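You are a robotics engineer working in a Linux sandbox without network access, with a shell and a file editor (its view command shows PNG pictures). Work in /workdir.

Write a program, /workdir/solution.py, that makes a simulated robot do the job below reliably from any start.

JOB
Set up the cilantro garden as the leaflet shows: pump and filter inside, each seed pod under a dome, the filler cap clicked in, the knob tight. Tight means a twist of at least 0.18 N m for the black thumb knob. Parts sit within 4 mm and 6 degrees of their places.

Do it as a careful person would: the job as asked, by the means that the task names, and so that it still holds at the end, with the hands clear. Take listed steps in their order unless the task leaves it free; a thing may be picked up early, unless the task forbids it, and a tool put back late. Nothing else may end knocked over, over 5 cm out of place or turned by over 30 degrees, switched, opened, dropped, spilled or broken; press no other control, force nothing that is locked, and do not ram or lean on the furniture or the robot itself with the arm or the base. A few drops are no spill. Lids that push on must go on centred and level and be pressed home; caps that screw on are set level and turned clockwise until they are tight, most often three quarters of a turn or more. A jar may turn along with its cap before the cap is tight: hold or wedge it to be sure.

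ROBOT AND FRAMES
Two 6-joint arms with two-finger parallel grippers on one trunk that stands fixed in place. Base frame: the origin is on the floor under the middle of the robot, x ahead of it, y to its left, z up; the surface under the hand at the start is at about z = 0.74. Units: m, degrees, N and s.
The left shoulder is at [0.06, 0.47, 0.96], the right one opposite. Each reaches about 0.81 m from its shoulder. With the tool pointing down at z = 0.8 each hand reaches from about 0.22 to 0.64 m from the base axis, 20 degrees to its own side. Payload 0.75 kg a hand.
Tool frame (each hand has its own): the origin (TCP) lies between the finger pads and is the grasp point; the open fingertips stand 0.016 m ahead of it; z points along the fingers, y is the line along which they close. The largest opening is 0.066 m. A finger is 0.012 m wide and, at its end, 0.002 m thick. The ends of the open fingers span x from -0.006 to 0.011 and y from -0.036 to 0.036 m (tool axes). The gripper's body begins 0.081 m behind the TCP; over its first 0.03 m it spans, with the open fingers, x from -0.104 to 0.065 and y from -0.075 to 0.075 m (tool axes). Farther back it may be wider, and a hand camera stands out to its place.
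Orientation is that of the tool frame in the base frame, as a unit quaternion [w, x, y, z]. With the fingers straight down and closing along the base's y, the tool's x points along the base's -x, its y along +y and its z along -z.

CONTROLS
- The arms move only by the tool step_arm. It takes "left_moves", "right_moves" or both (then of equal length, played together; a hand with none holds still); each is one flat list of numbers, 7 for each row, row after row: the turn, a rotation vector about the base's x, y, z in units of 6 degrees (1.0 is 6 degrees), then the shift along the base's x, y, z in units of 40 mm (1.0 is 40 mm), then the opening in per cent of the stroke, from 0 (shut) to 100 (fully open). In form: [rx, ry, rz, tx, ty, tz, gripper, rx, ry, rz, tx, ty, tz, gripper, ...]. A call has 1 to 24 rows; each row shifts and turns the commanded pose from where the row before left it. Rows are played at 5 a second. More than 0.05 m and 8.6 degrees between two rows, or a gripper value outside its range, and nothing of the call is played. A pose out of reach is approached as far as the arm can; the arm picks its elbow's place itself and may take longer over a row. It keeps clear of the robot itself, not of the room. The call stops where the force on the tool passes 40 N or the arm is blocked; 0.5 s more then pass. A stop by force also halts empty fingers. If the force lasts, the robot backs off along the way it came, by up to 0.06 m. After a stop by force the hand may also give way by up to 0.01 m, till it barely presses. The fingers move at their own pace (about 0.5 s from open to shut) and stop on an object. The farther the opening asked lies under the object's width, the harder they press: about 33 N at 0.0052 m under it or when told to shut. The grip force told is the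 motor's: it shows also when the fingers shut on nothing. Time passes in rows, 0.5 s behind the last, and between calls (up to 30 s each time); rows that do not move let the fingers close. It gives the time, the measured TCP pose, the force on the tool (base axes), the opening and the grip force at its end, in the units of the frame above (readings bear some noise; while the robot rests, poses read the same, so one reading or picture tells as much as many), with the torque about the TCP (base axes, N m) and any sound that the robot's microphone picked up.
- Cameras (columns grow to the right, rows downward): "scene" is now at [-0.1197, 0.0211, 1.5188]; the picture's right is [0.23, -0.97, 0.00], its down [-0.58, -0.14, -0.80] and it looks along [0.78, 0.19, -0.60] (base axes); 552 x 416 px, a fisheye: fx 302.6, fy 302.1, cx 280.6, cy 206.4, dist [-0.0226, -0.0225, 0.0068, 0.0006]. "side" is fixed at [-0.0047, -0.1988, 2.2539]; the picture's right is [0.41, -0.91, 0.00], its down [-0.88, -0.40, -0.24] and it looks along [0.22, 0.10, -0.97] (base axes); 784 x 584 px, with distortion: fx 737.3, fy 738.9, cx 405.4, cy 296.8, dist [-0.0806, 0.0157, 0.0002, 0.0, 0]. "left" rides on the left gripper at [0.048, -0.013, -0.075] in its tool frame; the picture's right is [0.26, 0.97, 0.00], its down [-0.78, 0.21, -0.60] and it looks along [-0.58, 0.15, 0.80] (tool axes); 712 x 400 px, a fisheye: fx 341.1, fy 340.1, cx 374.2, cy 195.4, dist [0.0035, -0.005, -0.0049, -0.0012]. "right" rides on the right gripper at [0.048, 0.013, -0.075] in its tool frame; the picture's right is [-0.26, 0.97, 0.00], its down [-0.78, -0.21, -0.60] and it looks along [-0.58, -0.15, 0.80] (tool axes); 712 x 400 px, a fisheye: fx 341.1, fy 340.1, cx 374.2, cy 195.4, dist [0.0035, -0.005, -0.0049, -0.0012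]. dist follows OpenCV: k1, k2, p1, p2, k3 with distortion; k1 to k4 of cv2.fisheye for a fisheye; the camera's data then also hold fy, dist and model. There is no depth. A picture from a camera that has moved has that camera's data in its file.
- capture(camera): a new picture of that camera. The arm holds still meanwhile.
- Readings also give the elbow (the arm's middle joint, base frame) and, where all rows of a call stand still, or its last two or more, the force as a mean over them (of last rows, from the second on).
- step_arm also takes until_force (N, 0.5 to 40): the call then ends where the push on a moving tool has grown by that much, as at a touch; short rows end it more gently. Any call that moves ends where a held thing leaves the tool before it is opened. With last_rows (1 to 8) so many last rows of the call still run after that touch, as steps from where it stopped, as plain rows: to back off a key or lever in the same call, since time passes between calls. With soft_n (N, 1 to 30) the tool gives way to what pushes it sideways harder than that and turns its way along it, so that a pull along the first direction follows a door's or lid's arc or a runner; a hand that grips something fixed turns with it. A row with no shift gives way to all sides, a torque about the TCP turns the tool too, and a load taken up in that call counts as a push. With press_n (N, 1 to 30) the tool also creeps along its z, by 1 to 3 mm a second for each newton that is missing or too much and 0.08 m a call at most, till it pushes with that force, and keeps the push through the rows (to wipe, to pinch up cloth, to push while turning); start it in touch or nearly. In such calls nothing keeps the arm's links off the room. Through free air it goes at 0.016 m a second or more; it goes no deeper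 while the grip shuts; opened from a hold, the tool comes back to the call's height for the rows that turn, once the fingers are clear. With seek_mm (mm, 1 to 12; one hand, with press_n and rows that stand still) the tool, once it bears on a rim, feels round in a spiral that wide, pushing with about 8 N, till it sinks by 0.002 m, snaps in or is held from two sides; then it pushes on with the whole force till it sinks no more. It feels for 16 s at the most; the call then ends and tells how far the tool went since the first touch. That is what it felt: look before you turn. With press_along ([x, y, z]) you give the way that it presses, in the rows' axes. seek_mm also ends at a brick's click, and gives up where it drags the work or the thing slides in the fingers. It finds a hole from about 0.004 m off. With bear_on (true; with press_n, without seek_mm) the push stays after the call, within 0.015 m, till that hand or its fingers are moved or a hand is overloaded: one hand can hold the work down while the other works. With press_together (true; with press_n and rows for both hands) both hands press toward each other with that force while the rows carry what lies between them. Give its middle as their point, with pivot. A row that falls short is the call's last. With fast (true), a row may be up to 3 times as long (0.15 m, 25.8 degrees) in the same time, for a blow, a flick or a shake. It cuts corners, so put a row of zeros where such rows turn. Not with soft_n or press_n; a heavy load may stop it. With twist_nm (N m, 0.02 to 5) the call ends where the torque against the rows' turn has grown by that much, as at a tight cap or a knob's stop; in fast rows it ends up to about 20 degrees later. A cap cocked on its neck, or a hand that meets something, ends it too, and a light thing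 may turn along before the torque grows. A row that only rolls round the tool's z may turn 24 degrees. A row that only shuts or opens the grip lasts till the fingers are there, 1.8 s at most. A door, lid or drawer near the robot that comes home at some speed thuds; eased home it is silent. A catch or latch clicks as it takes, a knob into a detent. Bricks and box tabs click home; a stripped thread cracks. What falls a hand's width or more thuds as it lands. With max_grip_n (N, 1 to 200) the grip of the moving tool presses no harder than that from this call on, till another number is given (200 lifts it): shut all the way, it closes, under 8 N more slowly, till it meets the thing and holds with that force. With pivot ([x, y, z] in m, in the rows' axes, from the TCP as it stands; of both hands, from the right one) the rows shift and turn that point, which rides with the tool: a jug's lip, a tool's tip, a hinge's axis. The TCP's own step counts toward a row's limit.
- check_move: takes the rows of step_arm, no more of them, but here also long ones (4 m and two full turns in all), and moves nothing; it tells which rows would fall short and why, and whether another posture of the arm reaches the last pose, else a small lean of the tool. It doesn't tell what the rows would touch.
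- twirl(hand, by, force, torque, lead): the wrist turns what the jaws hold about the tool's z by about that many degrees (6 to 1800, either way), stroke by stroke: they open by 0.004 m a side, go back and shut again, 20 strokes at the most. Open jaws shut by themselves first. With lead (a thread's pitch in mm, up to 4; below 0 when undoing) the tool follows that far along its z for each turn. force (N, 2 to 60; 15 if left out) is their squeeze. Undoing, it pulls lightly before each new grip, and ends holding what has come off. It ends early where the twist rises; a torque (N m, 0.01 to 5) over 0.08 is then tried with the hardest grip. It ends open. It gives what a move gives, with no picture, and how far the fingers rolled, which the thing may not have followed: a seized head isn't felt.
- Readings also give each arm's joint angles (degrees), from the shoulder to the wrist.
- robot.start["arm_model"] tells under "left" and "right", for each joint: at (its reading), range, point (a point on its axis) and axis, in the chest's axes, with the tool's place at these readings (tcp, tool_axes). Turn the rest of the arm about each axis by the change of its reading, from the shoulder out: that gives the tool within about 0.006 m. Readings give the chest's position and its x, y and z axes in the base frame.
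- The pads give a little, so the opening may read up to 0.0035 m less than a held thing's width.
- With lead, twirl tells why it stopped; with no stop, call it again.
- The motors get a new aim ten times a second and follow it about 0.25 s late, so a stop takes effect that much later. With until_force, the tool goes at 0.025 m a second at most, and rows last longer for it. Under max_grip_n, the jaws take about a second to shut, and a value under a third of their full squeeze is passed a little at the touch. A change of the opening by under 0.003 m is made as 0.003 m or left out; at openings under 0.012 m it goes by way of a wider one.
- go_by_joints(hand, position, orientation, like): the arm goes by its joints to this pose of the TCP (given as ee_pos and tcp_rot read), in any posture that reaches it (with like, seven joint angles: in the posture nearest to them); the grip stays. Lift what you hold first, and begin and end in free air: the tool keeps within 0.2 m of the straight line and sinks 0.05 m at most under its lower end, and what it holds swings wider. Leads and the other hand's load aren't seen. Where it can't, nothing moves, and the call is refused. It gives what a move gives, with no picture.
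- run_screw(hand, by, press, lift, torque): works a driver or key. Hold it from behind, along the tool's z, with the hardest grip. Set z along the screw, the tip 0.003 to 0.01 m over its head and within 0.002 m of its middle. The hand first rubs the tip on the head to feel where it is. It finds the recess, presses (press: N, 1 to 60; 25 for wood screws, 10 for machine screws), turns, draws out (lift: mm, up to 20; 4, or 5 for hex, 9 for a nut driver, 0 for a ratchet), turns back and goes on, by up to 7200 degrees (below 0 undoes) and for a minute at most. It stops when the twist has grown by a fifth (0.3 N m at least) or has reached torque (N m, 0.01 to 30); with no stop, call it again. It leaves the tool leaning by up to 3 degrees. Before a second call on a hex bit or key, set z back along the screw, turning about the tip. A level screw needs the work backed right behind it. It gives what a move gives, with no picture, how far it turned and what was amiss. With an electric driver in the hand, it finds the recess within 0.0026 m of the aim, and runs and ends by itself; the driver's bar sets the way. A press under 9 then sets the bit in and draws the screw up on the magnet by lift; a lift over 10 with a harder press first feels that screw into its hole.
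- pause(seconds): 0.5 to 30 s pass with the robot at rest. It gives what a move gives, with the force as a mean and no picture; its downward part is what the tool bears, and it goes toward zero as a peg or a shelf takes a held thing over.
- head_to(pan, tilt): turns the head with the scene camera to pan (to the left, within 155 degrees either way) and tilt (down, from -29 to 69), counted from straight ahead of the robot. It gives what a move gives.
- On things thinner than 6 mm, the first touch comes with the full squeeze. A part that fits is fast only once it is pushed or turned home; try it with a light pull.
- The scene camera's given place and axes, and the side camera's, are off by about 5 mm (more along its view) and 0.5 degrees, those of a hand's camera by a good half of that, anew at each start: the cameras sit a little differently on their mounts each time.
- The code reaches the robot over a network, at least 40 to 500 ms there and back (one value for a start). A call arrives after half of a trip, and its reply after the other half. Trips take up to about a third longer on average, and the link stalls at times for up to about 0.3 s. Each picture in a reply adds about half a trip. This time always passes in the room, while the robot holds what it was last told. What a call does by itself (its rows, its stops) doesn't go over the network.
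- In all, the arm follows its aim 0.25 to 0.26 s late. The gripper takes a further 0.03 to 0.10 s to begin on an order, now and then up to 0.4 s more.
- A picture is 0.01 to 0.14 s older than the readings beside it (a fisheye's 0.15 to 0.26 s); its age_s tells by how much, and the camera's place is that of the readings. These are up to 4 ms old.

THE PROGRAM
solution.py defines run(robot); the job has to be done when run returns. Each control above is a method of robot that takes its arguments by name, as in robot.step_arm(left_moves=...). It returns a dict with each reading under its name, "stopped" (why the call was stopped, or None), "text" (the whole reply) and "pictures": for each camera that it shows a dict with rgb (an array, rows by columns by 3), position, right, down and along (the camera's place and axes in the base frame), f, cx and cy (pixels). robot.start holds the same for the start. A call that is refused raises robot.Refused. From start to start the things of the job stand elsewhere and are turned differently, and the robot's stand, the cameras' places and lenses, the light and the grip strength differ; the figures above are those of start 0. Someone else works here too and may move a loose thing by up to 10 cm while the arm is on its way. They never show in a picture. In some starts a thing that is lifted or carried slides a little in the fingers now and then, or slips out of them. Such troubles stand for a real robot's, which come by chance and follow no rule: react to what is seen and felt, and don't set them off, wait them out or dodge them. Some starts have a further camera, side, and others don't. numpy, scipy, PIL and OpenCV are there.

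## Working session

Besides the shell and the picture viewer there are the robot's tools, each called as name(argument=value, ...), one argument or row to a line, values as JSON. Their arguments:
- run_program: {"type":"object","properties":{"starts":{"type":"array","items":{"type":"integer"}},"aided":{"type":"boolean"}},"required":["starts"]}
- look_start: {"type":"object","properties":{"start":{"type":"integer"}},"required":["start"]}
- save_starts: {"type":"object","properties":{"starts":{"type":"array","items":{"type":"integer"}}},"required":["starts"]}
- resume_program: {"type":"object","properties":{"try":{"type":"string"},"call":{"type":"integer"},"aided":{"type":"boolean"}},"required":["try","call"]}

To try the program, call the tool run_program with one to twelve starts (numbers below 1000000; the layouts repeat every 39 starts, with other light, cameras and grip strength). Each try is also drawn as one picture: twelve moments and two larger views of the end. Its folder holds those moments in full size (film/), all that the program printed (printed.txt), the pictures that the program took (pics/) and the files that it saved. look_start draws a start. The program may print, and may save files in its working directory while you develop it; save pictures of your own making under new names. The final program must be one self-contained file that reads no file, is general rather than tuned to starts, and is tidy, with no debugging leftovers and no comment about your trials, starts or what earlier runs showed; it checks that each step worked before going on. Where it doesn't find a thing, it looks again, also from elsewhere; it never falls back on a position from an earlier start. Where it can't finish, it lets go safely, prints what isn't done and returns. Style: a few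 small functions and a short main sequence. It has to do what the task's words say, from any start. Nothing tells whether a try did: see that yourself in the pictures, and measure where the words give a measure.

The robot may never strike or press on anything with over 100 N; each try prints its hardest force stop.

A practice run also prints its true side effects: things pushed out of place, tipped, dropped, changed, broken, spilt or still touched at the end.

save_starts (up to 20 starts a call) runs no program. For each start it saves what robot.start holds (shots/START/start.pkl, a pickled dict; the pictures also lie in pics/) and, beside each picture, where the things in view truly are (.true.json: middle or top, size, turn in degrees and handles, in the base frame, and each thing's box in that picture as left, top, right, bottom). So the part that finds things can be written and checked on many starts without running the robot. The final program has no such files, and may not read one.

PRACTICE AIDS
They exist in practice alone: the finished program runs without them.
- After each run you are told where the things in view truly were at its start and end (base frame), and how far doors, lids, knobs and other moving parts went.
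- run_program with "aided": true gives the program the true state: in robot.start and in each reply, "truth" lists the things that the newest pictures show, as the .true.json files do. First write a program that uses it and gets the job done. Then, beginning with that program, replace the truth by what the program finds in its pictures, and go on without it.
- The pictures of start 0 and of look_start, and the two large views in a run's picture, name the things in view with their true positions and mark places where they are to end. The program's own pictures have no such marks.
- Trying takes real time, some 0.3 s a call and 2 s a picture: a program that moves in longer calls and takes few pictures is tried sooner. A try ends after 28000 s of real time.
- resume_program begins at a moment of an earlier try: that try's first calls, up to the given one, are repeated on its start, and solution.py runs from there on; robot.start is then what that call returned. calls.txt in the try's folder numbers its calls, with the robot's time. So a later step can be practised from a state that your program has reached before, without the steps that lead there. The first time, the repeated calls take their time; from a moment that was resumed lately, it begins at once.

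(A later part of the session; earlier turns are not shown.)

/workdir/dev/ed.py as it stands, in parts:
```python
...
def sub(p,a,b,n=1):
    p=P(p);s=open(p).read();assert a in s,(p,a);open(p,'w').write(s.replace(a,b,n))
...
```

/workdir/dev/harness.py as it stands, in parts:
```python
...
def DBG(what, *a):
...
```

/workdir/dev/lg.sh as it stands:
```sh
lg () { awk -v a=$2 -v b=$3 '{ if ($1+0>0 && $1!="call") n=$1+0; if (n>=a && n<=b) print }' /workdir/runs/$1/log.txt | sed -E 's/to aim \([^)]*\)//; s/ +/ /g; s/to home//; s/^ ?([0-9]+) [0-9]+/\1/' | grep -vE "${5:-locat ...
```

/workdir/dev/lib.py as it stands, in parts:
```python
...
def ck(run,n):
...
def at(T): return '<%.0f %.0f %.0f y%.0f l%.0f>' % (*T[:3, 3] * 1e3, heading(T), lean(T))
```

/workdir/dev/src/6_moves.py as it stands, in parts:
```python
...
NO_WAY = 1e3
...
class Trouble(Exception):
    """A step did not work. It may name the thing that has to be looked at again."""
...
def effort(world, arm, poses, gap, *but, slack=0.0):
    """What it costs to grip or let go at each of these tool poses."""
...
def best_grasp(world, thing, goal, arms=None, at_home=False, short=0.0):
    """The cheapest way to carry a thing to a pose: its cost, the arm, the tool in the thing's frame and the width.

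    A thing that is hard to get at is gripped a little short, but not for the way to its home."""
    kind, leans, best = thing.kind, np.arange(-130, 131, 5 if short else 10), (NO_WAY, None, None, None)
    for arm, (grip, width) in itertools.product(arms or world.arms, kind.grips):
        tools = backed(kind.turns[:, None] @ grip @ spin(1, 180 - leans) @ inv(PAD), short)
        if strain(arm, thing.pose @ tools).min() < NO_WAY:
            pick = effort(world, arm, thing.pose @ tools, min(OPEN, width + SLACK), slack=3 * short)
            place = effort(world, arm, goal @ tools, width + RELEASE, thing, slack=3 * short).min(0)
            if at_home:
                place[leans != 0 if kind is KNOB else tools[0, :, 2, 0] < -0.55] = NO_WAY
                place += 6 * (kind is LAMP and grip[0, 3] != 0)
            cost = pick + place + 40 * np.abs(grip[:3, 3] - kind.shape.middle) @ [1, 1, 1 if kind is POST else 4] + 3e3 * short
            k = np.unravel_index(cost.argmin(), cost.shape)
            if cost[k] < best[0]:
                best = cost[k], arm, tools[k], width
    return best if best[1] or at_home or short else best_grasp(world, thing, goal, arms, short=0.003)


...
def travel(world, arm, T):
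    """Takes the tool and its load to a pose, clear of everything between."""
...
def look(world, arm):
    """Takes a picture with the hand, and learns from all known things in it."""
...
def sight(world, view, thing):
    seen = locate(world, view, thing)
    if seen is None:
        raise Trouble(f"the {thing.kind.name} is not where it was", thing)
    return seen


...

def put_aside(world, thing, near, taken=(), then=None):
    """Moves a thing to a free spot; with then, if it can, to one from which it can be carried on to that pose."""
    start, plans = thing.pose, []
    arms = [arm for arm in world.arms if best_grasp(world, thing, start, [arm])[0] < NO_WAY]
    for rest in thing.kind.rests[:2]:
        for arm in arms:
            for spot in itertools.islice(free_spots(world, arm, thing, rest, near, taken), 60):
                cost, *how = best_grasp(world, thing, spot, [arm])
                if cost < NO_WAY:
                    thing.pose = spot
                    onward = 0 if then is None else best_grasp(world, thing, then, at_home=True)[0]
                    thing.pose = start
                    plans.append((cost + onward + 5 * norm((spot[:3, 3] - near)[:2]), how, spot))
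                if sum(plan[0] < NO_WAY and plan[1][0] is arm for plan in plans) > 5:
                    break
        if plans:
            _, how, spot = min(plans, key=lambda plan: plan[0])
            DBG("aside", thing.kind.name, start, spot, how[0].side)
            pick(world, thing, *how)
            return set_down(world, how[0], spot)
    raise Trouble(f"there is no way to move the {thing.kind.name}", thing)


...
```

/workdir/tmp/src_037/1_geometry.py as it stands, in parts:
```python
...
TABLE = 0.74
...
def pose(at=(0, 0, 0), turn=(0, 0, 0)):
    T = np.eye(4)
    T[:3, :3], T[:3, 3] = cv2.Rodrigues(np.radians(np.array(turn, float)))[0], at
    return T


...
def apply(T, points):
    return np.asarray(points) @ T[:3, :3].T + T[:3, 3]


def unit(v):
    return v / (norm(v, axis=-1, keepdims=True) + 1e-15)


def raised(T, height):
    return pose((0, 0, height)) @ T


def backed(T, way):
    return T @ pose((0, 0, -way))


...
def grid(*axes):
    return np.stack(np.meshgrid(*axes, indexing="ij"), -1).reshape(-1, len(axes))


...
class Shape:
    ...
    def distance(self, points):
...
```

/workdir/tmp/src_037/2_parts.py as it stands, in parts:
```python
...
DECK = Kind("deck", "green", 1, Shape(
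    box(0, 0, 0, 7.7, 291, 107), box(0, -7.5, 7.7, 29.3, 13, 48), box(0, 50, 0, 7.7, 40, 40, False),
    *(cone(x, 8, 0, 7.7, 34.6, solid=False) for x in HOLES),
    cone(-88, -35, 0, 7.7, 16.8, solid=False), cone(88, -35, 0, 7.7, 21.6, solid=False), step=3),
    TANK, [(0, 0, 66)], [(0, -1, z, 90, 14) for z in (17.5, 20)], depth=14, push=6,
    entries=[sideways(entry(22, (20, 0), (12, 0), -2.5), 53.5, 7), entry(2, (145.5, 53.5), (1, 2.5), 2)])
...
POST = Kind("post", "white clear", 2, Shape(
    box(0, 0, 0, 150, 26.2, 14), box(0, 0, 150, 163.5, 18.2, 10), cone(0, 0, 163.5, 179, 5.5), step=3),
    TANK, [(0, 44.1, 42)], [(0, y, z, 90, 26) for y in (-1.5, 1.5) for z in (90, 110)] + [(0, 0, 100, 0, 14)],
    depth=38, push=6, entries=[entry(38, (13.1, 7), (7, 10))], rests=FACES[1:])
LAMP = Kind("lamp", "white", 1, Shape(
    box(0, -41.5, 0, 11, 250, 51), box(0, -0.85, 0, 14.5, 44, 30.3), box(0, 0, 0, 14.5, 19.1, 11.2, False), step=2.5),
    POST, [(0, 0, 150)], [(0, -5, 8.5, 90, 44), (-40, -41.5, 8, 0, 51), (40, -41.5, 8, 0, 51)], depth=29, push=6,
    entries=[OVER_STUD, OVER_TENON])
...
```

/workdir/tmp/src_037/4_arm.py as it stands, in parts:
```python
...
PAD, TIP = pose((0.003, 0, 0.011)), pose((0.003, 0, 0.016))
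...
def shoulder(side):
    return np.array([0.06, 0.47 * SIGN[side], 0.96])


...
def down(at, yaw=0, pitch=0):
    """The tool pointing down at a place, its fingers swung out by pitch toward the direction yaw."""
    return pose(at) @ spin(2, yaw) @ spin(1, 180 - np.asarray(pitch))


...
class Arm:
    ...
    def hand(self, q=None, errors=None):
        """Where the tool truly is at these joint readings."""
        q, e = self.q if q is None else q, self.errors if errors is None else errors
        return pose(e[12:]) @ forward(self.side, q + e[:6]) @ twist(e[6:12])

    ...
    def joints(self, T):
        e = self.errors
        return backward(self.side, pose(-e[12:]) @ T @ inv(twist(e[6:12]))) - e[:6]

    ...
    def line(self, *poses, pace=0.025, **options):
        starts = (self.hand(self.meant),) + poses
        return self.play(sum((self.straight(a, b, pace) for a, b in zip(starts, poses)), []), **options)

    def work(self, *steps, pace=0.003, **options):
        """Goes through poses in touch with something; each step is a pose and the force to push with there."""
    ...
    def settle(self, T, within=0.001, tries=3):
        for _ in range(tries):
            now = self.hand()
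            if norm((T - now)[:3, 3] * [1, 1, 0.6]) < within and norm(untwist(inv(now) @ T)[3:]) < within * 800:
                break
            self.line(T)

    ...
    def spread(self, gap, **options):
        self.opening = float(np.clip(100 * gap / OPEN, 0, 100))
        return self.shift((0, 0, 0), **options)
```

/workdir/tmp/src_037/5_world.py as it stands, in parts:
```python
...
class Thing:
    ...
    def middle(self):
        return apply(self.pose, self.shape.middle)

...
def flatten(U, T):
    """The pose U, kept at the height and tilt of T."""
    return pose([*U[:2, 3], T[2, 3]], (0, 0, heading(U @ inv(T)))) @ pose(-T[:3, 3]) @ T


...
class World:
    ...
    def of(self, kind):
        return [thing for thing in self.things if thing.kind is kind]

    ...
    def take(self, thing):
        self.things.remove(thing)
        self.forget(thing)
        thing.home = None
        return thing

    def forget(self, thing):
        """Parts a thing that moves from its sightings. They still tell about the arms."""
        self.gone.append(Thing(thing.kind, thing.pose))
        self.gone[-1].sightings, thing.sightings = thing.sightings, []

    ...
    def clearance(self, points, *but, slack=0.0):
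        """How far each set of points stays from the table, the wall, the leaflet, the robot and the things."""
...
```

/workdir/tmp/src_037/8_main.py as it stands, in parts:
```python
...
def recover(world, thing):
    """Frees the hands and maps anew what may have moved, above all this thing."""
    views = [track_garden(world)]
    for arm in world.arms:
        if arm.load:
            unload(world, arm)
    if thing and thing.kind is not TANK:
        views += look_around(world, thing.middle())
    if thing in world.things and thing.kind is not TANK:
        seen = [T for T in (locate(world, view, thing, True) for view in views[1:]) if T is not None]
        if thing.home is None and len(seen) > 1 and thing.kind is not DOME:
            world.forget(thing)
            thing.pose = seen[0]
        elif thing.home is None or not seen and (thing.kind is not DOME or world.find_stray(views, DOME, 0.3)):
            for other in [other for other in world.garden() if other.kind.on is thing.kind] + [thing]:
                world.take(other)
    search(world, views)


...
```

```bash
cd /workdir/dev; . ~/.env; python sh.py 037_start22 523 526 529 s=1 k=2; ls ../runs/037_start22 | head -30
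```

```text
calls.txt
ck0048.bin
ck0123.bin
ck0147.bin
ck0180.bin
ck0205.bin
ck0225.bin
ck0246.bin
ck0267.bin
ck0290.bin
ck0312.bin
ck0333.bin
ck0355.bin
ck0375.bin
ck0396.bin
ck0417.bin
ck0439.bin
ck0461.bin
ck0485.bin
ck0520.bin
ck0529.bin
ck0537.bin
ck0545.bin
ck0553.bin
ck0561.bin
ck0569.bin
film
film.png
log.txt
pics
```

View /workdir/tmp/m.png

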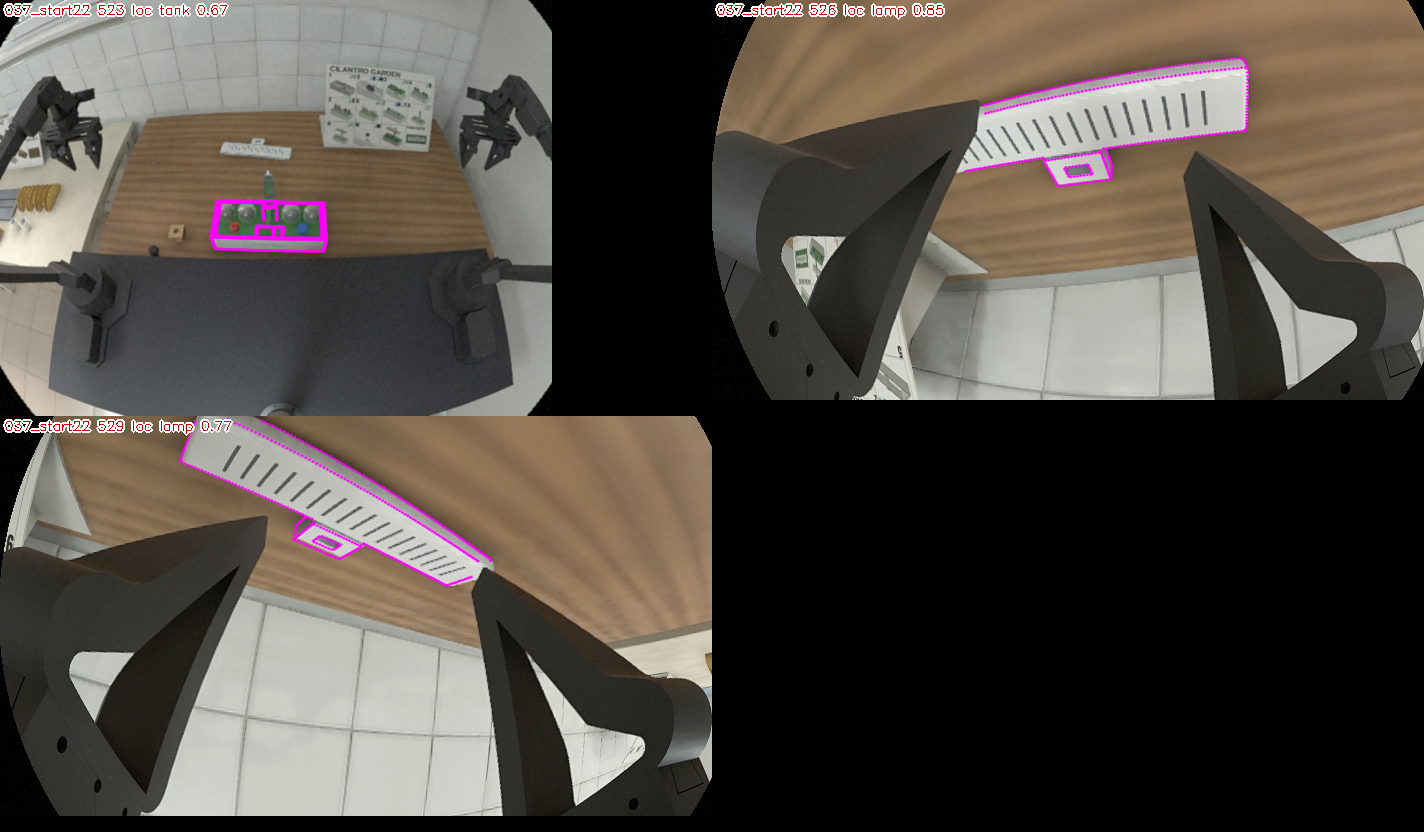

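```bash
cd /workdir/runs; for d in 03[1-7]_start*; do echo -n "$d: "; grep -hE ' plan (lamp|post)' $d/log.txt | awk '!s[$4]++' | sed -E 's/^ *[0-9]+ +[0-9]+ +plan//' | cut -c1-90 | tr '\n' ';'; echo; done | grep -E 'lamp|post' | head -50; cd ../dev; grep -n "FINGER\b.*=\|KNUCKLE.*=" -A2 src/3_vision.py | head -12
```

```text
182:FINGER = np.array([[8.4, 0, 16.5], [-1.7, 0, 15.5], [8.4, 2, 16.5], [-1.7, 2, 15.5],
183-                   [20, 5, -38], [-25, 6.5, -50], [20, 33, -48], [-25, 30, -50]]) / 1000
184:KNUCKLE = np.array([[x, y, z] for y in (6, 33) for x, z in (
185-    (19, -39), (27, -42), (31, -47), (30, -55), (20, -60), (24, -80), (-25, -80), (-25, -50))]) / 1000
186-
```

```bash
cd /workdir/runs; for d in 03[1-7]_start*; do echo -n "$d: "; grep -hE 'plan +(lamp|post)' $d/log.txt | sed -E 's/.*plan +//; s/ +/ /g' | awk '!s[$1]++' | cut -c1-90 | tr '\n' ';'; echo; done | grep -E 'lamp|post' | head -50
```

```text
031_start39: post <415 335 747 y36 l90> cost 9.2 ('left', '<470 261 760 y-54 l150>', 0.026);lamp <665 322 740 y-100 l0> cost 5.7 ('left', '<659 323 760 y170 l160>', 0.044);
031_start41: post <511 492 747 y-19 l90> cost 8.7 ('left', '<474 385 760 y-109 l150>', 0.026);lamp <666 418 740 y98 l0> cost 5.4 ('left', '<670 419 760 y-172 l160>', 0.044);
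031_start42: post <415 319 747 y4 l90> cost 1000.0 None;
031_start43: post <425 482 747 y-1 l90> cost 7.4 ('left', '<424 389 760 y-91 l150>', 0.026);lamp <598 459 740 y-44 l0> cost 2.9 ('left', '<591 452 759 y46 l170>', 0.044);
031_start44: post <434 440 747 y-4 l90> cost 7.4 ('left', '<426 348 760 y-94 l150>', 0.026);lamp <540 423 740 y-91 l0> cost 2.7 ('left', '<538 423 760 y179 l180>', 0.044);
031_start45: post <477 493 747 y-4 l90> cost 8.7 ('left', '<469 380 760 y-94 l150>', 0.026);lamp <638 470 740 y-71 l0> cost 3.8 ('left', '<585 497 759 y-71 l180>', 0.051);
031_start46: post <420 314 747 y180 l90> cost 8.2 ('left', '<420 427 760 y90 l150>', 0.026);lamp <636 169 740 y-99 l0> cost 6.4 ('left', '<625 171 758 y-9 l160>', 0.044);
031_start49: post <408 415 747 y5 l90> cost 8.7 ('left', '<418 302 760 y-85 l150>', 0.026);lamp <524 334 740 y-91 l0> cost 2.6 ('left', '<522 334 760 y179 l180>', 0.044);
031_start86: post <422 418 747 y16 l90> cost 7.6 ('left', '<448 328 760 y-74 l150>', 0.026);lamp <670 204 740 y170 l0> cost 1000.0 None;
031_start87: post <370 431 747 y0 l90> cost 7.5 ('left', '<371 338 760 y-90 l150>', 0.026);lamp <478 372 740 y-95 l0> cost 2.6 ('left', '<476 372 760 y175 l180>', 0.044);
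033_start87: lamp <478 372 740 y-95 l0> cost 3.6 ('left', '<441 420 758 y-95 l170>', 0.051);post <647 -296 747 y-3 l90> cost 1000.0 None;
034_start87: lamp <478 372 740 y-95 l0> cost 2.6 ('left', '<476 372 760 y175 l180>', 0.044);
035_start87: lamp <478 372 740 y-95 l0> cost 2.6 ('left', '<476 372 760 y175 l180>', 0.044);
036_start16: post <550 257 747 y-2 l90> cost 1000.0 None;lamp <709 198 740 y-122 l0> cost 1000.0 None;
036_start18: post <344 481 747 y9 l90> cost 8.0 ('left', '<359 390 760 y-81 l150>', 0.026);lamp <480 352 740 y-87 l0> cost 2.6 ('left', '<478 352 760 y-177 l180>', 0.044);
036_start81: post <414 318 747 y4 l90> cost 1000.0 None;lamp <589 175 740 y3 l0> cost 5.6 ('left', '<589 176 758 y-87 l160>', 0.044);
036_start82: post <424 483 747 y-1 l90> cost 7.4 ('left', '<423 390 760 y-91 l150>', 0.026);lamp <598 459 740 y-44 l0> cost 2.8 ('left', '<591 452 759 y46 l170>', 0.044);
036_start89: post <456 382 747 y-24 l90> cost 8.2 ('left', '<410 279 760 y-114 l150>', 0.026);lamp <546 346 740 y79 l0> cost 2.7 ('left', '<553 344 760 y169 l180>', 0.044);
037_start118: post <428 430 747 y135 l90> cost 8.9 ('left', '<508 510 760 y45 l150>', 0.026);lamp <589 368 740 y36 l0> cost 2.7 ('left', '<590 366 760 y-54 l180>', 0.044);
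037_start15: post <432 424 747 y0 l90> cost 7.4 ('left', '<432 331 760 y-90 l150>', 0.026);lamp <659 334 740 y-5 l0> cost 10.4 ('left', '<617 296 759 y175 l170>', 0.051);
037_start17: post <399 513 747 y1 l90> cost 7.4 ('left', '<401 420 760 y-89 l150>', 0.026);lamp <564 394 740 y-64 l0> cost 2.7 ('left', '<556 391 760 y26 l180>', 0.044);
037_start20: post <440 349 747 y135 l90> cost 8.4 ('left', '<519 429 760 y45 l150>', 0.026);lamp <669 221 740 y-122 l0> cost 6.4 ('left', '<664 224 760 y148 l160>', 0.044);
037_start21: post <429 478 747 y2 l90> cost 7.4 ('left', '<433 385 760 y-88 l150>', 0.026);lamp <486 462 740 y89 l0> cost 2.6 ('left', '<494 462 760 y179 l180>', 0.044);
037_start22: post <347 375 747 y16 l90> cost 8.6 ('left', '<373 286 760 y-74 l150>', 0.026);lamp <677 79 740 y-98 l0> cost 1000.0 None;
037_start51: post <469 402 747 y-25 l90> cost 7.4 ('left', '<431 317 760 y-115 l150>', 0.026);lamp <620 264 740 y100 l0> cost 5.2 ('left', '<626 265 760 y-170 l170>', 0.044);
037_start52: post <449 495 747 y3 l90> cost 8.2 ('left', '<455 383 760 y-87 l150>', 0.026);lamp <638 285 740 y177 l0> cost 6.4 ('left', '<639 297 758 y-93 l160>', 0.044);
037_start53: post <469 325 747 y-1 l90> cost 7.6 ('left', '<468 232 760 y-91 l150>', 0.026);lamp <650 327 740 y-22 l0> cost 10.0 ('left', '<600 302 759 y158 l180>', 0.051);
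037_start55: post <551 257 747 y-2 l90> cost 1000.0 None;lamp <710 197 740 y-122 l0> cost 1000.0 None;
037_start58: post <396 343 747 y-135 l90> cost 1000.0 None;lamp <636 315 740 y-77 l0> cost 3.1 ('left', '<627 313 759 y13 l170>', 0.044);
037_start89: post <456 382 747 y-24 l90> cost 8.2 ('left', '<410 278 760 y-114 l150>', 0.026);lamp <545 345 740 y79 l0> cost 2.6 ('left', '<553 343 760 y169 l180>', 0.044);
```

```bash
cd /workdir/dev; . ~/.env; cat ed.py; python - <<'E'
from ed import *
sub(6,'''    return best if best[1] or at_home or short else best_grasp(world, thing, goal, arms, short=0.003)''',
'''    return best if best[1] or at_home or short or kind is LAMP else best_grasp(world, thing, goal, arms, short=0.003)''')
sub(6,'''def put_aside(world, thing, near, taken=(), then=None):
    """Moves a thing to a free spot; with then, if it can, to one from which it can be carried on to that pose."""
    start, plans = thing.pose, []
    arms = [arm for arm in world.arms if best_grasp(world, thing, start, [arm])[0] < NO_WAY]
''','''def draw_near(world, thing):
    """Sets the shut fingers on a flat thing that is too far to be gripped, and slides it toward the shoulder."""
    skin, plans = apply(thing.pose, thing.shape.skin[::7]), []
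    patches = skin[:, None] + grid((-0.006, 0.006), (-0.006, 0.006), [0])
    tops = skin[(thing.distance(patches).max(1) < 0.001) & (thing.distance(patches + [0, 0, 0.003]).min(1) > 0.001)]
    for arm, top in itertools.product(world.arms, tops[::len(tops) // 60 + 1]):
        out = unit((top - shoulder(arm.side)) * [1, 1, 0])
        yaws = np.degrees(np.arctan2(out[1], out[0]))
        tools = down(top + [0, 0, 0.008], yaws, np.arange(0, 46, 5)) @ inv(TIP)
        cost = effort(world, arm, tools, 0) + 20 * norm(top - thing.middle())
        cost += 10 * (world.clearance(tops - 0.07 * out, thing) < 0.002)
        plans.append((cost.min(), arm, tools[cost.argmin()], pose(-0.07 * out)))
    cost, arm, over, way = min(plans, key=lambda plan: plan[0], default=[NO_WAY] * 4)
    DBG("draw", thing.kind.name, cost, over, arm.side)
    if cost >= NO_WAY:
        raise Trouble(f"the {thing.kind.name} is out of reach", thing)
    arm.opening = 100
    travel(world, arm, backed(over, 0.04))
    over = sight(world, look(world, arm), thing) @ inv(thing.pose) @ over
    arm.spread(0, max_grip_n=200)
    arm.line(over, pace=0.012)
    arm.settle(over, 0.003)
    arm.work((raised(over, -0.008), (0, 0, -5)), (way @ raised(over, -0.008), (0, 0, -5) + 50 * way[:3, 3]), pace=0.008)
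    DBG("in", arm, thing.pose, way @ raised(over, -0.008))
    arm.line(raised(arm.hand(), 0.05))
    thing.pose = way @ world.take(thing).pose
    raise Trouble(f"the {thing.kind.name} had to be drawn nearer", thing)


def put_aside(world, thing, near, taken=(), then=None):
    """Moves a thing to a free spot; with then, if it can, to one from which it can be carried on to that pose."""
    start, plans = thing.pose, []
    arms = [arm for arm in world.arms if best_grasp(world, thing, start, [arm])[0] < NO_WAY]
    if not arms:
        draw_near(world, thing)
''')
E
grep -n '"aside"' -A2 build.py dbg*.py 2>/dev/null | head; ls; cat build.py | head -60
```

```text
import glob
def P(n): return glob.glob(f'/workdir/dev/src/{n}_*.py')[0] if isinstance(n,int) else n
def sub(p,a,b,n=1):
    p=P(p);s=open(p).read();assert a in s,(p,a);open(p,'w').write(s.replace(a,b,n))
def between(p,a,b,new):
    p=P(p);s=open(p).read();i=s.index(a);j=s.index(b,i) if b else len(s);open(p,'w').write(s[:i]+new+s[j:])
a.py
base.py
build.py
calib.py
cam.py
crops.py
dimfit.py
dims.py
dry.py
e.py
ed.py
fake.py
fing.py
fing2.py
fitdims.py
harness.py
lg.sh
lib.py
plot.py
replay.py
sh.py
shapes.py
src
stat.py
t1.py
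t10.py
t11.py
t2.py
t3.py
t4.py
t5.py
t6.py
t7.py
t8.py
t9.py
tries.py
vis.py
why.py
x.py
x_dome.py
x_lamp.py
"""build.py [ck=runs/NNN/ckXXXX.bin] [stop=name] [extra=file] | final"""
import glob,sys,base64,re
o=dict(a.split('=') if '=' in a else (a,1) for a in sys.argv[1:])
src=''.join(open(f).read() for f in sorted(glob.glob('/workdir/dev/src/[1-8]_*.py')))
if 'final' in o:
    src=''.join(l for l in src.splitlines(True) if not l.strip().startswith('DBG(')).replace('def main(robot)','def run(robot)').rstrip()+'\n'
else:
    h=open('/workdir/dev/harness.py').read()
    if 'ck' in o:
        f=glob.glob(o['ck'])[0];h=h.replace('CHECKPOINT = None','CHECKPOINT = (%d, %r)'%(int(re.findall(r'ck(\d+)',f)[-1]),base64.b64encode(open(f,'rb').read()).decode()))
    if 'stop' in o: h=h.replace('STOP_AT = None','STOP_AT = %r'%o['stop'])
    src+=h+(open(o['extra']).read() if 'extra' in o else '')
compile(src,'s','exec');open('/workdir/solution.py','w').write(src);print(len(src.splitlines()),'lines',len(src))
```

```bash
cd /workdir/dev; cat harness.py; cat x_dome.py
```

```text
# ---- development harness
import base64, contextlib, io, pickle, traceback, time, zlib
np.set_printoptions(precision=4, suppress=True, linewidth=170)
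CHECKPOINT = None
STOP_AT = None
ALLK = {k.name: k for ks in KINDS + [(PLATE,)] for k in ks}
KEYS = set()
class Done(BaseException): pass
class Spy:
    def __init__(s, robot): s.r, s.start, s.n, s.Refused, s.clock, s.truth = robot, robot.start, 0, robot.Refused, 0, None
    def __getattr__(s, name):
        def call(**k):
            t0 = time.time()
            try: out = getattr(s.r, name)(**k)
            except s.Refused as e:
                print('  REFUSED', name, e); raise
            finally: s.n += 1
            s.clock = out.get('clock', s.clock); s.last = out
            if out.get('truth'): s.truth = out['truth']
            brief = {a: (len(b) // 7 if a.endswith('_moves') else b) for a, b in k.items()}
            CALLS.write('%d %.1f real %.1f %s %s\n    %s\n' % (s.n, s.clock, time.time() - t0, name, brief, ' | '.join(l for l in out['text'].split('\n') if not l.startswith(('chest', 'head', 'left_elbow', 'right_elbow')))[:1500]))
            if out.get('stopped') or 'heard' in out['text'] or 'out of reach' in out['text']: print('   call', s.n, name, [l[:150] for l in out['text'].split('\n') if l.startswith(('heard', 'stopped')) or 'out of reach' in l], {k: out[k] for k in out if 'heard' in k})
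            return out
        return call
def named():
    d = {'robot': SPY}
    for n, k in ALLK.items():
        d['k' + n], d['s' + n] = k, k.shape
        for i, h in enumerate(k.homes): d['h%d' % i + n] = h
    for n, c in globals().items():
        if isinstance(c, type) and c.__module__ == __name__: d['c' + n] = c
    return d
def dumps(world):
    ids = {id(v): n for n, v in named().items()}; f = io.BytesIO(); p = pickle.Pickler(f); p.persistent_id = lambda o: ids.get(id(o))
    keep = [a.reply for a in world.arms]
    for a in world.arms: a.reply = {k: v for k, v in a.reply.items() if k != 'pictures'}
    p.dump(world)
    for a, r in zip(world.arms, keep): a.reply = r
    return zlib.compress(f.getvalue())
def loads(b):
    u = pickle.Unpickler(io.BytesIO(zlib.decompress(b))); u.persistent_load = named().get; return u.load()
def mm(T): return '(%.1f %.1f %.1f | %.1f %.1f %.1f)' % (*(untwist(T) * ([1e3] * 3 + [1] * 3)),)
def diff(A, B): return '[%.1f %.1f %.1f | %.1f %.1f %.1f]' % (*(A - B)[:3, 3] * 1e3, *untwist(A @ inv(B))[3:])
def at(T): return '<%.0f %.0f %.0f y%.0f l%.0f>' % (*T[:3, 3] * 1e3, heading(T), lean(T))
SHOTS = []
def keep(view, tag, items):
    lens = {k: v for k, v in view.lens.items() if k != 'rgb'}
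    if not hasattr(view, 'file'):
        view.file = 'v%04d.jpg' % SPY.n; cv2.imwrite(view.file, view.rgb[..., ::-1], [1, 97, cv2.IMWRITE_JPEG_SAMPLING_FACTOR, cv2.IMWRITE_JPEG_SAMPLING_FACTOR_444])
    rig = view.shot.rig
    SHOTS.append(dict(n=SPY.n, file=view.file, lens=lens, pose=view.pose.copy(), tag=tag, items=[(t.kind.name, T.copy()) for t, T in items],
        free=np.packbits(view.free), things=[(t.kind.name, t.pose.copy()) for t in WORLD.things], truth=SPY.truth,
        arm=dict(side=rig.side, q=rig.q, gap=rig.gap, mount=rig.mount, errors=rig.errors, held=rig.held, load=rig.load and rig.load.kind.name) if hasattr(rig, 'side') else None))
def DBG(what, *a):
    global WORLD
    t0 = time.process_time()
    def say(*x): print('%4d %5.0f %-7s' % (SPY.n, SPY.clock, what), *x)
    if what == 'world': WORLD = a[0]
    elif what == 'step':
        say('=====', a[1], 'cpu %.0f' % time.process_time()); open('ck%04d.bin' % SPY.n, 'wb').write(dumps(a[0]))
        if a[1] == 'surveyed':
            print('    ', ' '.join(t.kind.name + at(t.pose) for t in a[0].things))
            for arm in a[0].arms: print('    ', (arm.errors * ([1] * 6 + [1e3] * 3 + [1] * 3 + [1e3] * 3)).round(1))
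        if a[1] == STOP_AT: raise Done()
    elif what == 'found':
        if SPY.n > 50 or a[1] < 0.25: say(a[0].kind.name, at(a[0].pose), '%.2f' % a[1])
    elif what == 'route':
        if a[1] or a[2] < 0.008 or a[0] > 0.2 or a[3]: say('rise %.2f bow %.2f clear %.3f beyond %.0f' % a)
    elif what == 'map': say(len(a[0].things), 'things')
    elif what == 'view': keep(a[0], 'view', [])
    elif what == 'locate': say(a[1].kind.name, 'share %.2f' % a[3], diff(a[2], a[1].pose)); keep(a[0], 'loc %s %.2f' % (a[1].kind.name, a[3]), [(a[1], a[2])])
    elif what == 'hold': say(a[1].kind.name, 'share %.2f' % a[3], diff(a[2], a[4])); keep(a[0], 'hold %s %.2f' % (a[1].kind.name, a[3]), [(a[1], a[2])])
    elif what == 'grip': say(a[1].kind.name, a[0].side, 'gap %.1f' % (a[0].gap * 1e3), 'grip', a[0].reply[a[0].side + '_grip_force'], diff(a[0].hand(), a[2]))
    elif what in ('over', 'in'): say(a[0].load.kind.name, 'to home', mm(inv(a[1]) @ a[0].hand() @ a[0].held), 'to aim', mm(inv(a[2] @ a[0].held) @ a[0].hand() @ a[0].held), 'gap %.1f' % (a[0].gap * 1e3), 'F', a[0].force, a[0].reply['stopped'] or '')
    elif what == 'plan': say(a[0].kind.name, at(a[0].pose), 'cost %.1f' % a[1][0], a[1][1] and (a[1][1].side, at(a[0].pose @ a[1][2]), a[1][3]))
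    elif what == 'pull': say(diff(a[0].hand(), a[1]), 'gap %.1f' % (a[0].gap * 1e3), 'F', a[0].force, a[0].reply['stopped'] or '')
    elif what == 'pulls': say(a[0], at(a[1][0]), at(a[1][8]), at(a[1][-1]), [t.kind.name for t in a[2]], a[3][0].side)
    else: say(*(at(x) if isinstance(x, np.ndarray) and x.shape == (4, 4) else x for x in a))
def run(robot):
    global SPY, CALLS, WORLD
    f = open('log.txt', 'w', buffering=1); CALLS = open('spy.txt', 'w', buffering=1); t0 = time.time(); SPY = Spy(robot)
    with contextlib.redirect_stdout(f):
        try:
            if CHECKPOINT:
                SPY.n, WORLD = CHECKPOINT[0], loads(base64.b64decode(CHECKPOINT[1])); WORLD.tight = False; assemble(WORLD); withdraw(WORLD)
            else: main(SPY)
            DBG('view', WORLD.picture())
        except Done: pass
        except Exception: print(traceback.format_exc())
        print('END call %d clock %.0f real time %.0f cpu %.0f' % (SPY.n, SPY.clock, time.time() - t0, time.process_time()))
        print('TRUTH', [(t['name'][-6:], t['centre'], t.get('yaw')) for t in SPY.truth or []])
    f.close(); CALLS.close(); pickle.dump(SHOTS, open('shots.pkl', 'wb'))

def insert(world, arm, base, home):
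    kind = arm.load.kind
    home = home @ best_turn(world, arm, base.pose @ home, (kind.drop, kind.depth + ABOVE))
    travel(world, arm, raised(base.pose @ home, kind.depth + ABOVE) @ inv(arm.held))
    for squeeze, tilt, aside, firm in ((15, 9, 2, 1.2), (15, 14, 4, 3), (6, 9, 2, 1.2), (6, 14, 4, 3)):
        arm.spread(0, max_grip_n=squeeze); arm.shift((0, 0, 0), 5)
        kind.entries = [entry(10, (22, 0), (tilt, 0), -aside, firm)]; res = []
        for x, y in ((0, 0), (0, 2.5), (0, -2.5), (2.5, 0), (-2.5, 0)):
            seen = sight_home(world, arm, base, home); goal = pose((x / 1000, y / 1000, 0)) @ seen
            ok = lower(world, arm, goal)
            res.append('%d(%.1f %.1f %.1f g%.1f)' % (ok, *((arm.hand() @ arm.held - seen)[:3, 3] * 1e3), arm.gap * 1e3))
            arm.line(raised(arm.hand(), 0.015), raised(seen, kind.depth + ABOVE) @ inv(arm.held), pace=0.012)
            check_grip(arm)
        print('RESULT', squeeze, tilt, aside, firm, *res)
    raise Done()
```

```bash
cd /workdir/dev; . ~/.env; python - <<'E'
from ed import *
sub(6,'''DBG("in", arm, thing.pose, way @ raised(over, -0.008))''','''DBG("pull", arm, way @ raised(over, -0.008))''')
sub(8,'''            world.forget(thing)
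            thing.pose = seen[0]
''','''            world.forget(thing)
            on_table = apply(thing.pose, thing.shape.points)[:, 2].min() < TABLE + 0.001
            thing.pose = flatten(seen[0], thing.pose) if on_table else seen[0]
''')
E
cat > t12.py <<'E'
import lib
from lib import *
class Stop(Exception): pass
def D(k,*a):
    if k=='draw': print(a[0],'%.1f'%a[1],at(a[2]),a[3],a and np.round(arm0.joints(a[2]))); raise Stop
lib.DBG=D
for run,n,k in (('037_start22',520,LAMP),('036_start16',650,LAMP),('037_start22',485,POST),('037_start22',48,DECK)):
    w=ck(run,n);th=w.of(k)[0];arm0=w.arms[0];t0=time.time();print(at(th.pose))
    try: draw_near(w,th)
    except Stop: pass
    print(time.time()-t0)
E
python t12.py
```

```text
<677 79 740 y-98 l0>
lamp 2.5 <615 101 775 y146 l150> left [-35.  60.  53.   2.  36.  -1.]
0.7828195095062256
<709 198 740 y-122 l0>
lamp 1.7 <655 228 775 y158 l155> left [-23.  57.  56.   2.  44.  -4.]
0.7025699615478516
<347 375 747 y16 l90>
post 10.1 <374 291 778 y150 l180> left [-31.  24. 118.   2.  37.  -1.]
0.5013659000396729
<247 -9 740 y-85 l0>
deck 10.7 <240 -38 771 y-113 l180> right [ -72.   52.   65.    2.   63. -139.]
0.9404199123382568
```

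```bash
cd /workdir/dev; . ~/.env; python build.py ck=../runs/037_start22/ck0520.bin
```

```text
1897 lines 482973
```

resume_program(
  try="037_start22",
  call=520,
  aided=true,
)

```text
start 22: the program ran to its end; ended at 1297 s after 216 calls; force stops 0; side effects: none; picture: runs/038_start22/film.png
truly, at the start (base frame, m): garden tank middle [0.406, -0.069, 0.78], turned -89.0 degrees; water pump middle [0.534, 0.155, 0.762], turned 69.0 degrees; blue filter middle [0.41, 0.42, 0.759], turned 85.0 degrees; green deck middle [0.246, -0.011, 0.755], turned -85.0 degrees; net basket middle [0.422, -0.412, 0.762], turned 162.0 degrees; cilantro seed pod middle [0.526, -0.319, 0.764], turned 156.0 degrees; clear dome middle [0.351, -0.307, 0.759], turned -168.0 degrees; net basket middle [0.557, -0.219, 0.762], turned 174.0 degrees; cilantro seed pod middle [0.519, -0.042, 0.764], turned 61.0 degrees; clear dome middle [0.247, -0.274, 0.759], turned -42.0 degrees; net basket middle [0.489, -0.381, 0.762], turned -74.0 degrees; cilantro seed pod middle [0.474, -0.31, 0.764], turned 60.0 degrees; clear dome middle [0.248, -0.451, 0.759], turned -126.0 degrees; net basket middle [0.221, -0.571, 0.762], turned 95.0 degrees; cilantro seed pod middle [0.352, -0.446, 0.764], turned 177.0 degrees; clear dome middle [0.248, -0.361, 0.759], turned 48.0 degrees
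truly, at the end (base frame, m): garden tank middle [0.306, 0.026, 0.78], turned -92.0 degrees; water pump middle [0.291, 0.038, 0.774], turned 88.0 degrees; blue filter middle [0.29, 0.002, 0.771], turned -92.0 degrees; green deck middle [0.306, 0.026, 0.821], turned -92.0 degrees; net basket middle [0.311, -0.09, 0.802], turned -156.0 degrees; cilantro seed pod middle [0.313, -0.035, 0.808], turned -160.0 degrees; clear dome middle [0.312, -0.09, 0.833], turned -142.0 degrees; net basket middle [0.319, 0.142, 0.802], turned -107.0 degrees; cilantro seed pod middle [0.318, 0.086, 0.808], turned 63.0 degrees; clear dome middle [0.319, 0.142, 0.833], turned -89.0 degrees; net basket middle [0.313, -0.034, 0.802], turned -33.0 degrees; cilantro seed pod middle [0.312, -0.09, 0.808], turned 103.0 degrees; clear dome middle [0.316, 0.085, 0.833], turned 156.0 degrees; net basket middle [0.317, 0.086, 0.802], turned -46.0 degrees; cilantro seed pod middle [0.32, 0.142, 0.808], turned 43.0 degrees; clear dome middle [0.313, -0.034, 0.833], turned 69.0 degrees
```

```bash
cd /workdir/dev; . lg.sh; lg 038_start22 515 900 140 | head -120
```

```text
520 step ===== lamp cpu 1
520 plan lamp <677 79 740 y-98 l0> cost 1000.0 None
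520 draw lamp 2.5274521888575947 <615 101 775 y146 l150> left
524 locate lamp share 0.44 [3.3 -1.6 0.1 | 0.1 0.1 0.2]
530 pull [7.8 6.7 10.4 | -0.3 -0.7 1.1] gap 0.0 F [ 1.2 -1.6 13.2] 
Trouble: the lamp had to be drawn nearer
543 found lamp <629 126 740 y-98 l0> 0.65
553 found lamp <630 126 740 y-98 l0> 0.66
553 map 22 things
553 step ===== lamp cpu 15
553 plan lamp <630 126 740 y-98 l0> cost 6.4 ('left', '<619 128 758 y-8 l160>', 0.044)
557 locate lamp share 0.78 [-0.5 -0.2 1.8 | 0.2 0.1 -0.0]
564 grip lamp left gap 43.3 grip 33.2 [3.1 -2.3 6.6 | -0.5 -1.1 -0.3]
568 hold lamp share 0.82 [4.2 -0.2 1.2 | -0.4 1.5 0.0]
568 peek [ 0. -0.04 0. ] -1.08
571 hold lamp share 0.84 [0.0 -0.1 0.1 | 0.1 -0.0 0.0]
571 locate post share 0.76 [-1.0 -1.7 -0.6 | -0.4 -0.8 0.4]
576 over lamp  (0.2 0.0 36.1 | 0.2 -0.1 0.0) gap 43.3 F [-0.9 2. -2.3] 
577 in lamp  (0.5 -1.4 20.4 | -0.5 0.3 -0.4) gap 43.3 F [-0.3 0. -0.8] 
578 in lamp  (0.6 1.1 14.0 | 0.3 -0.4 -0.0) gap 43.3 F [-1.7 1.9 8.4] 
581 hold lamp share 0.80 [-0.0 0.1 -0.1 | 0.1 0.0 0.0]
581 peek [ 0. -0.04 0. ] -1.08
584 hold lamp share 0.81 [0.0 0.0 0.2 | 0.1 -0.2 -0.0]
584 locate post share 0.79 [-2.3 -1.4 -0.5 | -0.3 -0.4 0.1]
588 over lamp  (0.0 -0.8 35.5 | -0.1 -0.2 -0.2) gap 43.3 F [ 1.6 -4.7 -1. ] 
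589 in lamp  (-1.3 0.5 21.0 | 0.0 0.5 0.0) gap 43.3 F [-0.1 0.8 -0.4] 
590 in lamp  (0.0 2.5 14.3 | 1.2 -0.6 -0.1) gap 43.3 F [ 0. -1.5 10.5] 
593 hold lamp share 0.81 [-0.0 0.0 0.0 | 0.0 -0.0 -0.0]
593 peek [ 0. -0.04 0. ] -1.08
596 hold lamp share 0.80 [0.0 0.0 0.1 | 0.0 -0.0 -0.0]
596 locate post share 0.71 [-2.1 -1.6 -0.4 | -0.4 -0.5 0.3]
599 over lamp  (0.3 -0.4 34.2 | -0.2 -0.0 -0.1) gap 43.3 F [ 0. -0.2 0. ] 
600 in lamp  (-1.4 0.6 22.7 | 0.1 0.1 0.2) gap 43.3 F [-0.5 -0.6 -0.7] 
601 in lamp  (-0.0 0.6 14.4 | 0.7 -0.3 0.2) gap 43.3 F [-0.4 0.9 5.6] 
604 hold lamp share 0.90 [-0.0 -0.1 -0.0 | 0.0 -0.0 0.0]
604 peek [ 0. -0.04 0. ] -1.08
607 hold lamp share 0.80 [0.0 -0.0 -0.1 | 0.0 0.0 -0.0]
607 locate post share 0.76 [-1.6 -0.6 -0.5 | -0.1 -0.6 0.3]
610 over lamp  (0.8 -0.4 34.8 | 0.0 0.2 -0.2) gap 43.3 F [ 2. -5.1 -1.1] 
611 in lamp  (-1.0 -0.8 23.3 | 0.1 -0.2 -0.3) gap 43.3 F [ 0.1 0. -0.6] 
612 in lamp  (-0.5 -0.5 14.2 | 0.7 -0.8 -0.0) gap 43.3 F [-0.1 0.3 6.3] 
615 hold lamp share 0.88 [-0.0 0.0 -0.0 | 0.0 0.0 -0.0]
615 peek [ 0. -0.04 0. ] -1.08
618 hold lamp share 0.79 [0.0 0.1 -0.0 | -0.1 -0.0 0.0]
618 locate post share 0.80 [-1.6 -1.1 -0.4 | -0.1 -0.4 0.5]
620 over lamp  (0.2 -0.3 34.1 | -0.2 -0.1 -0.2) gap 43.3 F [ 0.6 -0.1 -0.1] 
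621 in lamp  (-0.5 -0.0 23.7 | 0.2 0.1 0.1) gap 43.3 F [0.2 0.2 0.8] 
622 in lamp  (-0.2 -2.9 3.7 | -0.3 0.3 -0.2) gap 43.3 F [-0.3 -1.3 0. ] 
623 in lamp  (-0.4 -1.6 -1.5 | 0.0 0.2 0.0) gap 43.3 F [-0.22 0.67 7.95] 
629 locate lamp share 0.71 [-5.6 -1.3 -1.0 | -0.0 -2.8 -0.1]
629 locate post share 0.73 [1.8 -1.5 -0.4 | -0.3 -3.1 -0.5]
629 seat lamp (0.6 0.7 -0.4 | -0.3 0.3 0.4) 1.2
629 step ===== knob cpu 25
629 plan knob <234 368 740 y-0 l0> cost 4.4 ('left', '<234 368 760 y30 l180>', 0.03)
632 locate knob share 0.74 [0.6 0.0 0.0 | -0.0 -0.0 -0.0]
635 grip knob left gap 27.9 grip 33.1 [-0.6 0.4 1.2 | 0.3 0.0 0.2]
639 hold knob share 0.85 [-0.5 -0.2 -0.3 | 0.0 0.0 0.0]
639 peek [-0.035 0. 0. ] -1.13
642 hold knob share 0.79 [-0.2 -0.1 -0.1 | -0.1 0.4 0.0]
642 locate post share 0.63 [2.4 -0.8 -0.6 | 0.2 -3.0 -0.3]
647 over knob  (-0.2 0.2 18.2 | 0.3 0.3 -0.0) gap 27.8 F [-1. -1.1 -1.8] 
648 in knob  (-0.7 1.2 5.8 | -0.3 -0.8 -0.2) gap 27.8 F [ 2.45 -3.21 5.44] 
650 turn 27 <343 29 973 y-29 l178> gap 27.8 tz 0.05 [ 1.4 -1.5 -3. ]
659 turn 321 <341 30 971 y-28 l178> gap 28.6 tz 0.07 [-0.3 -0.4 -0.7]
668 turn 615 <343 30 970 y-28 l178> gap 27.3 tz 0.09 [ 1.1 -1.8 4.6]
675 turn 909 <343 30 969 y-28 l178> gap 28.8 tz 0.05 [-1.8 2. -0.4]
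682 turn 1204 <343 31 968 y-28 l178> gap 27.1 tz 0.08 [-2.6 0.9 -0.4]
689 turn 1498 <342 30 969 y-28 l178> gap 28.8 tz 0.05 [-0.1 -0.4 1.1]
697 turn 1792 <342 30 969 y-29 l178> gap 27.9 tz 0.05 [-1.9 1.4 -0.3]
704 turn 2087 <343 30 969 y-28 l178> gap 28.8 tz 0.06 [-2. 4.4 0.2]
 call 711 step_arm ['stopped in row 15 (left hand): the torque grew by the amount asked; the commanded pose is now the measured one'] {}
711 turn 2185 <346 30 968 y167 l177> gap 28.2 tz -0.18 [ 1. -2. 1.7]
714 step ===== tighten cpu 29
719 locate knob share 0.84 [-5.6 2.5 -0.5 | 0.0 -0.0 0.0]
723 grip knob left gap 28.8 grip 33.3 [-0.3 -0.3 0.2 | -0.3 0.1 -0.0]
725 fine -58 <348 30 966 y-180 l179> gap 28.8 tz 0.27 [ 2.7 -2.6 1.1]
726 fine -56 <348 30 966 y177 l179> gap 28.8 tz 0.27 [ 3.8 -4.7 1.8]
727 fine -52 <348 30 966 y174 l179> gap 28.8 tz 0.29 [ 3.2 -4.9 1.8]
728 fine -50 <349 30 966 y172 l179> gap 28.8 tz 0.32 [ 4.7 -4.8 4.9]
729 fine -47 <349 30 966 y169 l179> gap 28.8 tz 0.40 [ 3.3 -3.5 0.5]
END call 736 clock 1297 real time 958 cpu 30
TRUTH [('n tank', [0.306, 0.026, 0.78], -92.0), ('r pump', [0.291, 0.038, 0.774], 88.0), ('filter', [0.29, 0.002, 0.771], -92.0), ('n deck',
```

```bash
cd /workdir/runs; for d in 036_start* 037_start*; do l=$(grep -E ' in +lamp' $d/log.txt | sed -E 's/.*to home \(([^|]*)\|.*/\1/' | awk '$3<19{printf "(%s %s %s) ",$1,$2,$3}'); [ -n "$l" ] && echo "$d $(grep -E 'grip +lamp' $d/log.txt | tail -1 | sed -E 's/.*gap ([0-9.]+).*\[([^|]*)\|.*/gap \1 [\2]/') $l"; done; cat ../dev/t11.py
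```

```text
036_start18 gap 43.5 [0.3 -1.5 0.8 ] (0.3 -2.9 0.5) (1.0 -1.4 0.2) 
036_start81 gap 43.5 [-1.0 -0.9 -0.9 ] (-0.1 1.1 4.8) (-0.8 -1.4 -0.1) 
036_start82 gap 43.5 [0.6 -2.4 0.2 ] (-1.7 -3.6 3.4) (-0.0 -1.4 -0.6) 
036_start89 gap 43.4 [0.2 0.5 -0.7 ] (2.1 2.5 4.9) (0.1 0.1 0.4) 
037_start118 gap 43.7 [0.6 1.2 -0.5 ] (0.6 2.3 6.8) (-0.1 0.7 -0.6) 
037_start15 gap 51.5 [1.7 0.3 -0.5 ] (0.8 2.2 17.1) (1.6 1.7 17.2) (-0.4 1.7 9.9) (0.5 1.3 1.2) 
037_start17 gap 43.5 [0.7 1.1 1.0 ] (0.7 -2.7 1.7) (0.7 -1.1 -0.3) 
037_start20 gap 43.5 [-1.2 -0.7 0.3 ] (2.6 1.4 6.2) (0.4 0.2 0.4) 
037_start21 gap 43.3 [-0.7 0.0 -0.8 ] (1.5 -1.5 15.5) (1.1 0.6 15.8) (1.2 -0.5 15.6) (-2.5 -1.9 2.4) (-0.2 -1.0 -0.7) 
037_start51 gap 43.5 [2.3 -0.2 0.6 ] (-0.7 -3.5 4.1) (0.5 -2.2 0.7) 
037_start52 gap 43.5 [3.5 -0.3 7.2 ] (2.0 2.3 1.8) (1.2 0.5 -1.7) 
037_start53 gap 51.6 [1.1 0.2 -0.7 ] (-1.3 -2.3 5.9) (-1.7 -0.6 -0.9) 
037_start55 gap 43.4 [-1.0 1.2 0.1 ] (-0.3 -1.5 4.0) (-1.4 0.0 0.9) 
037_start58 gap 43.5 [1.3 0.3 2.7 ] (-1.6 -3.4 3.1) (-0.3 -0.5 -0.1) 
037_start89 gap 43.4 [-1.0 0.1 -1.7 ] (0.1 -0.9 15.8) (2.3 2.2 3.2) (-0.2 -0.6 -0.1) 
from lib import *
import re
rows=[]
for f in sorted(glob.glob('../runs/03[67]_start*/log.txt')):
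    run=f[8:-8];S=spied(run+'/');L=open(f).read().split('\n');ov=None;k=0
    for i,l in enumerate(L):
        m=re.search(r'plan +dome.*\(\'(\w+)\'',l)
        if m: side=m[1];k=0
        m=re.search(r'^ *(\d+) +\d+ over +dome to home \(([^)]*)\) to aim \(([^)]*)\)',l)
        if m: ov=int(m[1]),[float(x) for x in m[3].replace('|','').split()]
        m=re.search(r'^ *(\d+) +\d+ in +dome to home \(([^)]*)\)',l)
        if m and ov:
            A,B=(forward(side,q_of(S[n],side)) for n in (ov[0],int(m[1])));v=[float(x) for x in m[2].replace('|','').split()]
            w=untwist(A@inv(B))[3:];low=np.cross(w,[0,0,1])  # direction that is lowered
            lt=B[:3,:3].T@low
            rows.append((run[2:],k,side[0],round(B[1,3]*1e3),round(lean(B)),round(np.degrees(np.arctan2(low[1],low[0]))),round(np.degrees(np.arctan2(lt[1],lt[0]))),v[2],ov[1][2],round((B-A)[:2,3]@unit(low[:2])*1e3,1)));ov=None;k+=1
pickle.dump(rows,open('../tmp/dome.pkl','wb'))
R=[r for r in rows if r[1]==0]
for r in sorted(R,key=lambda r:(r[2],r[4]>=175,r[6])): print(*r,'FAIL' if r[7]>5.5 else '',end=' | ')
```

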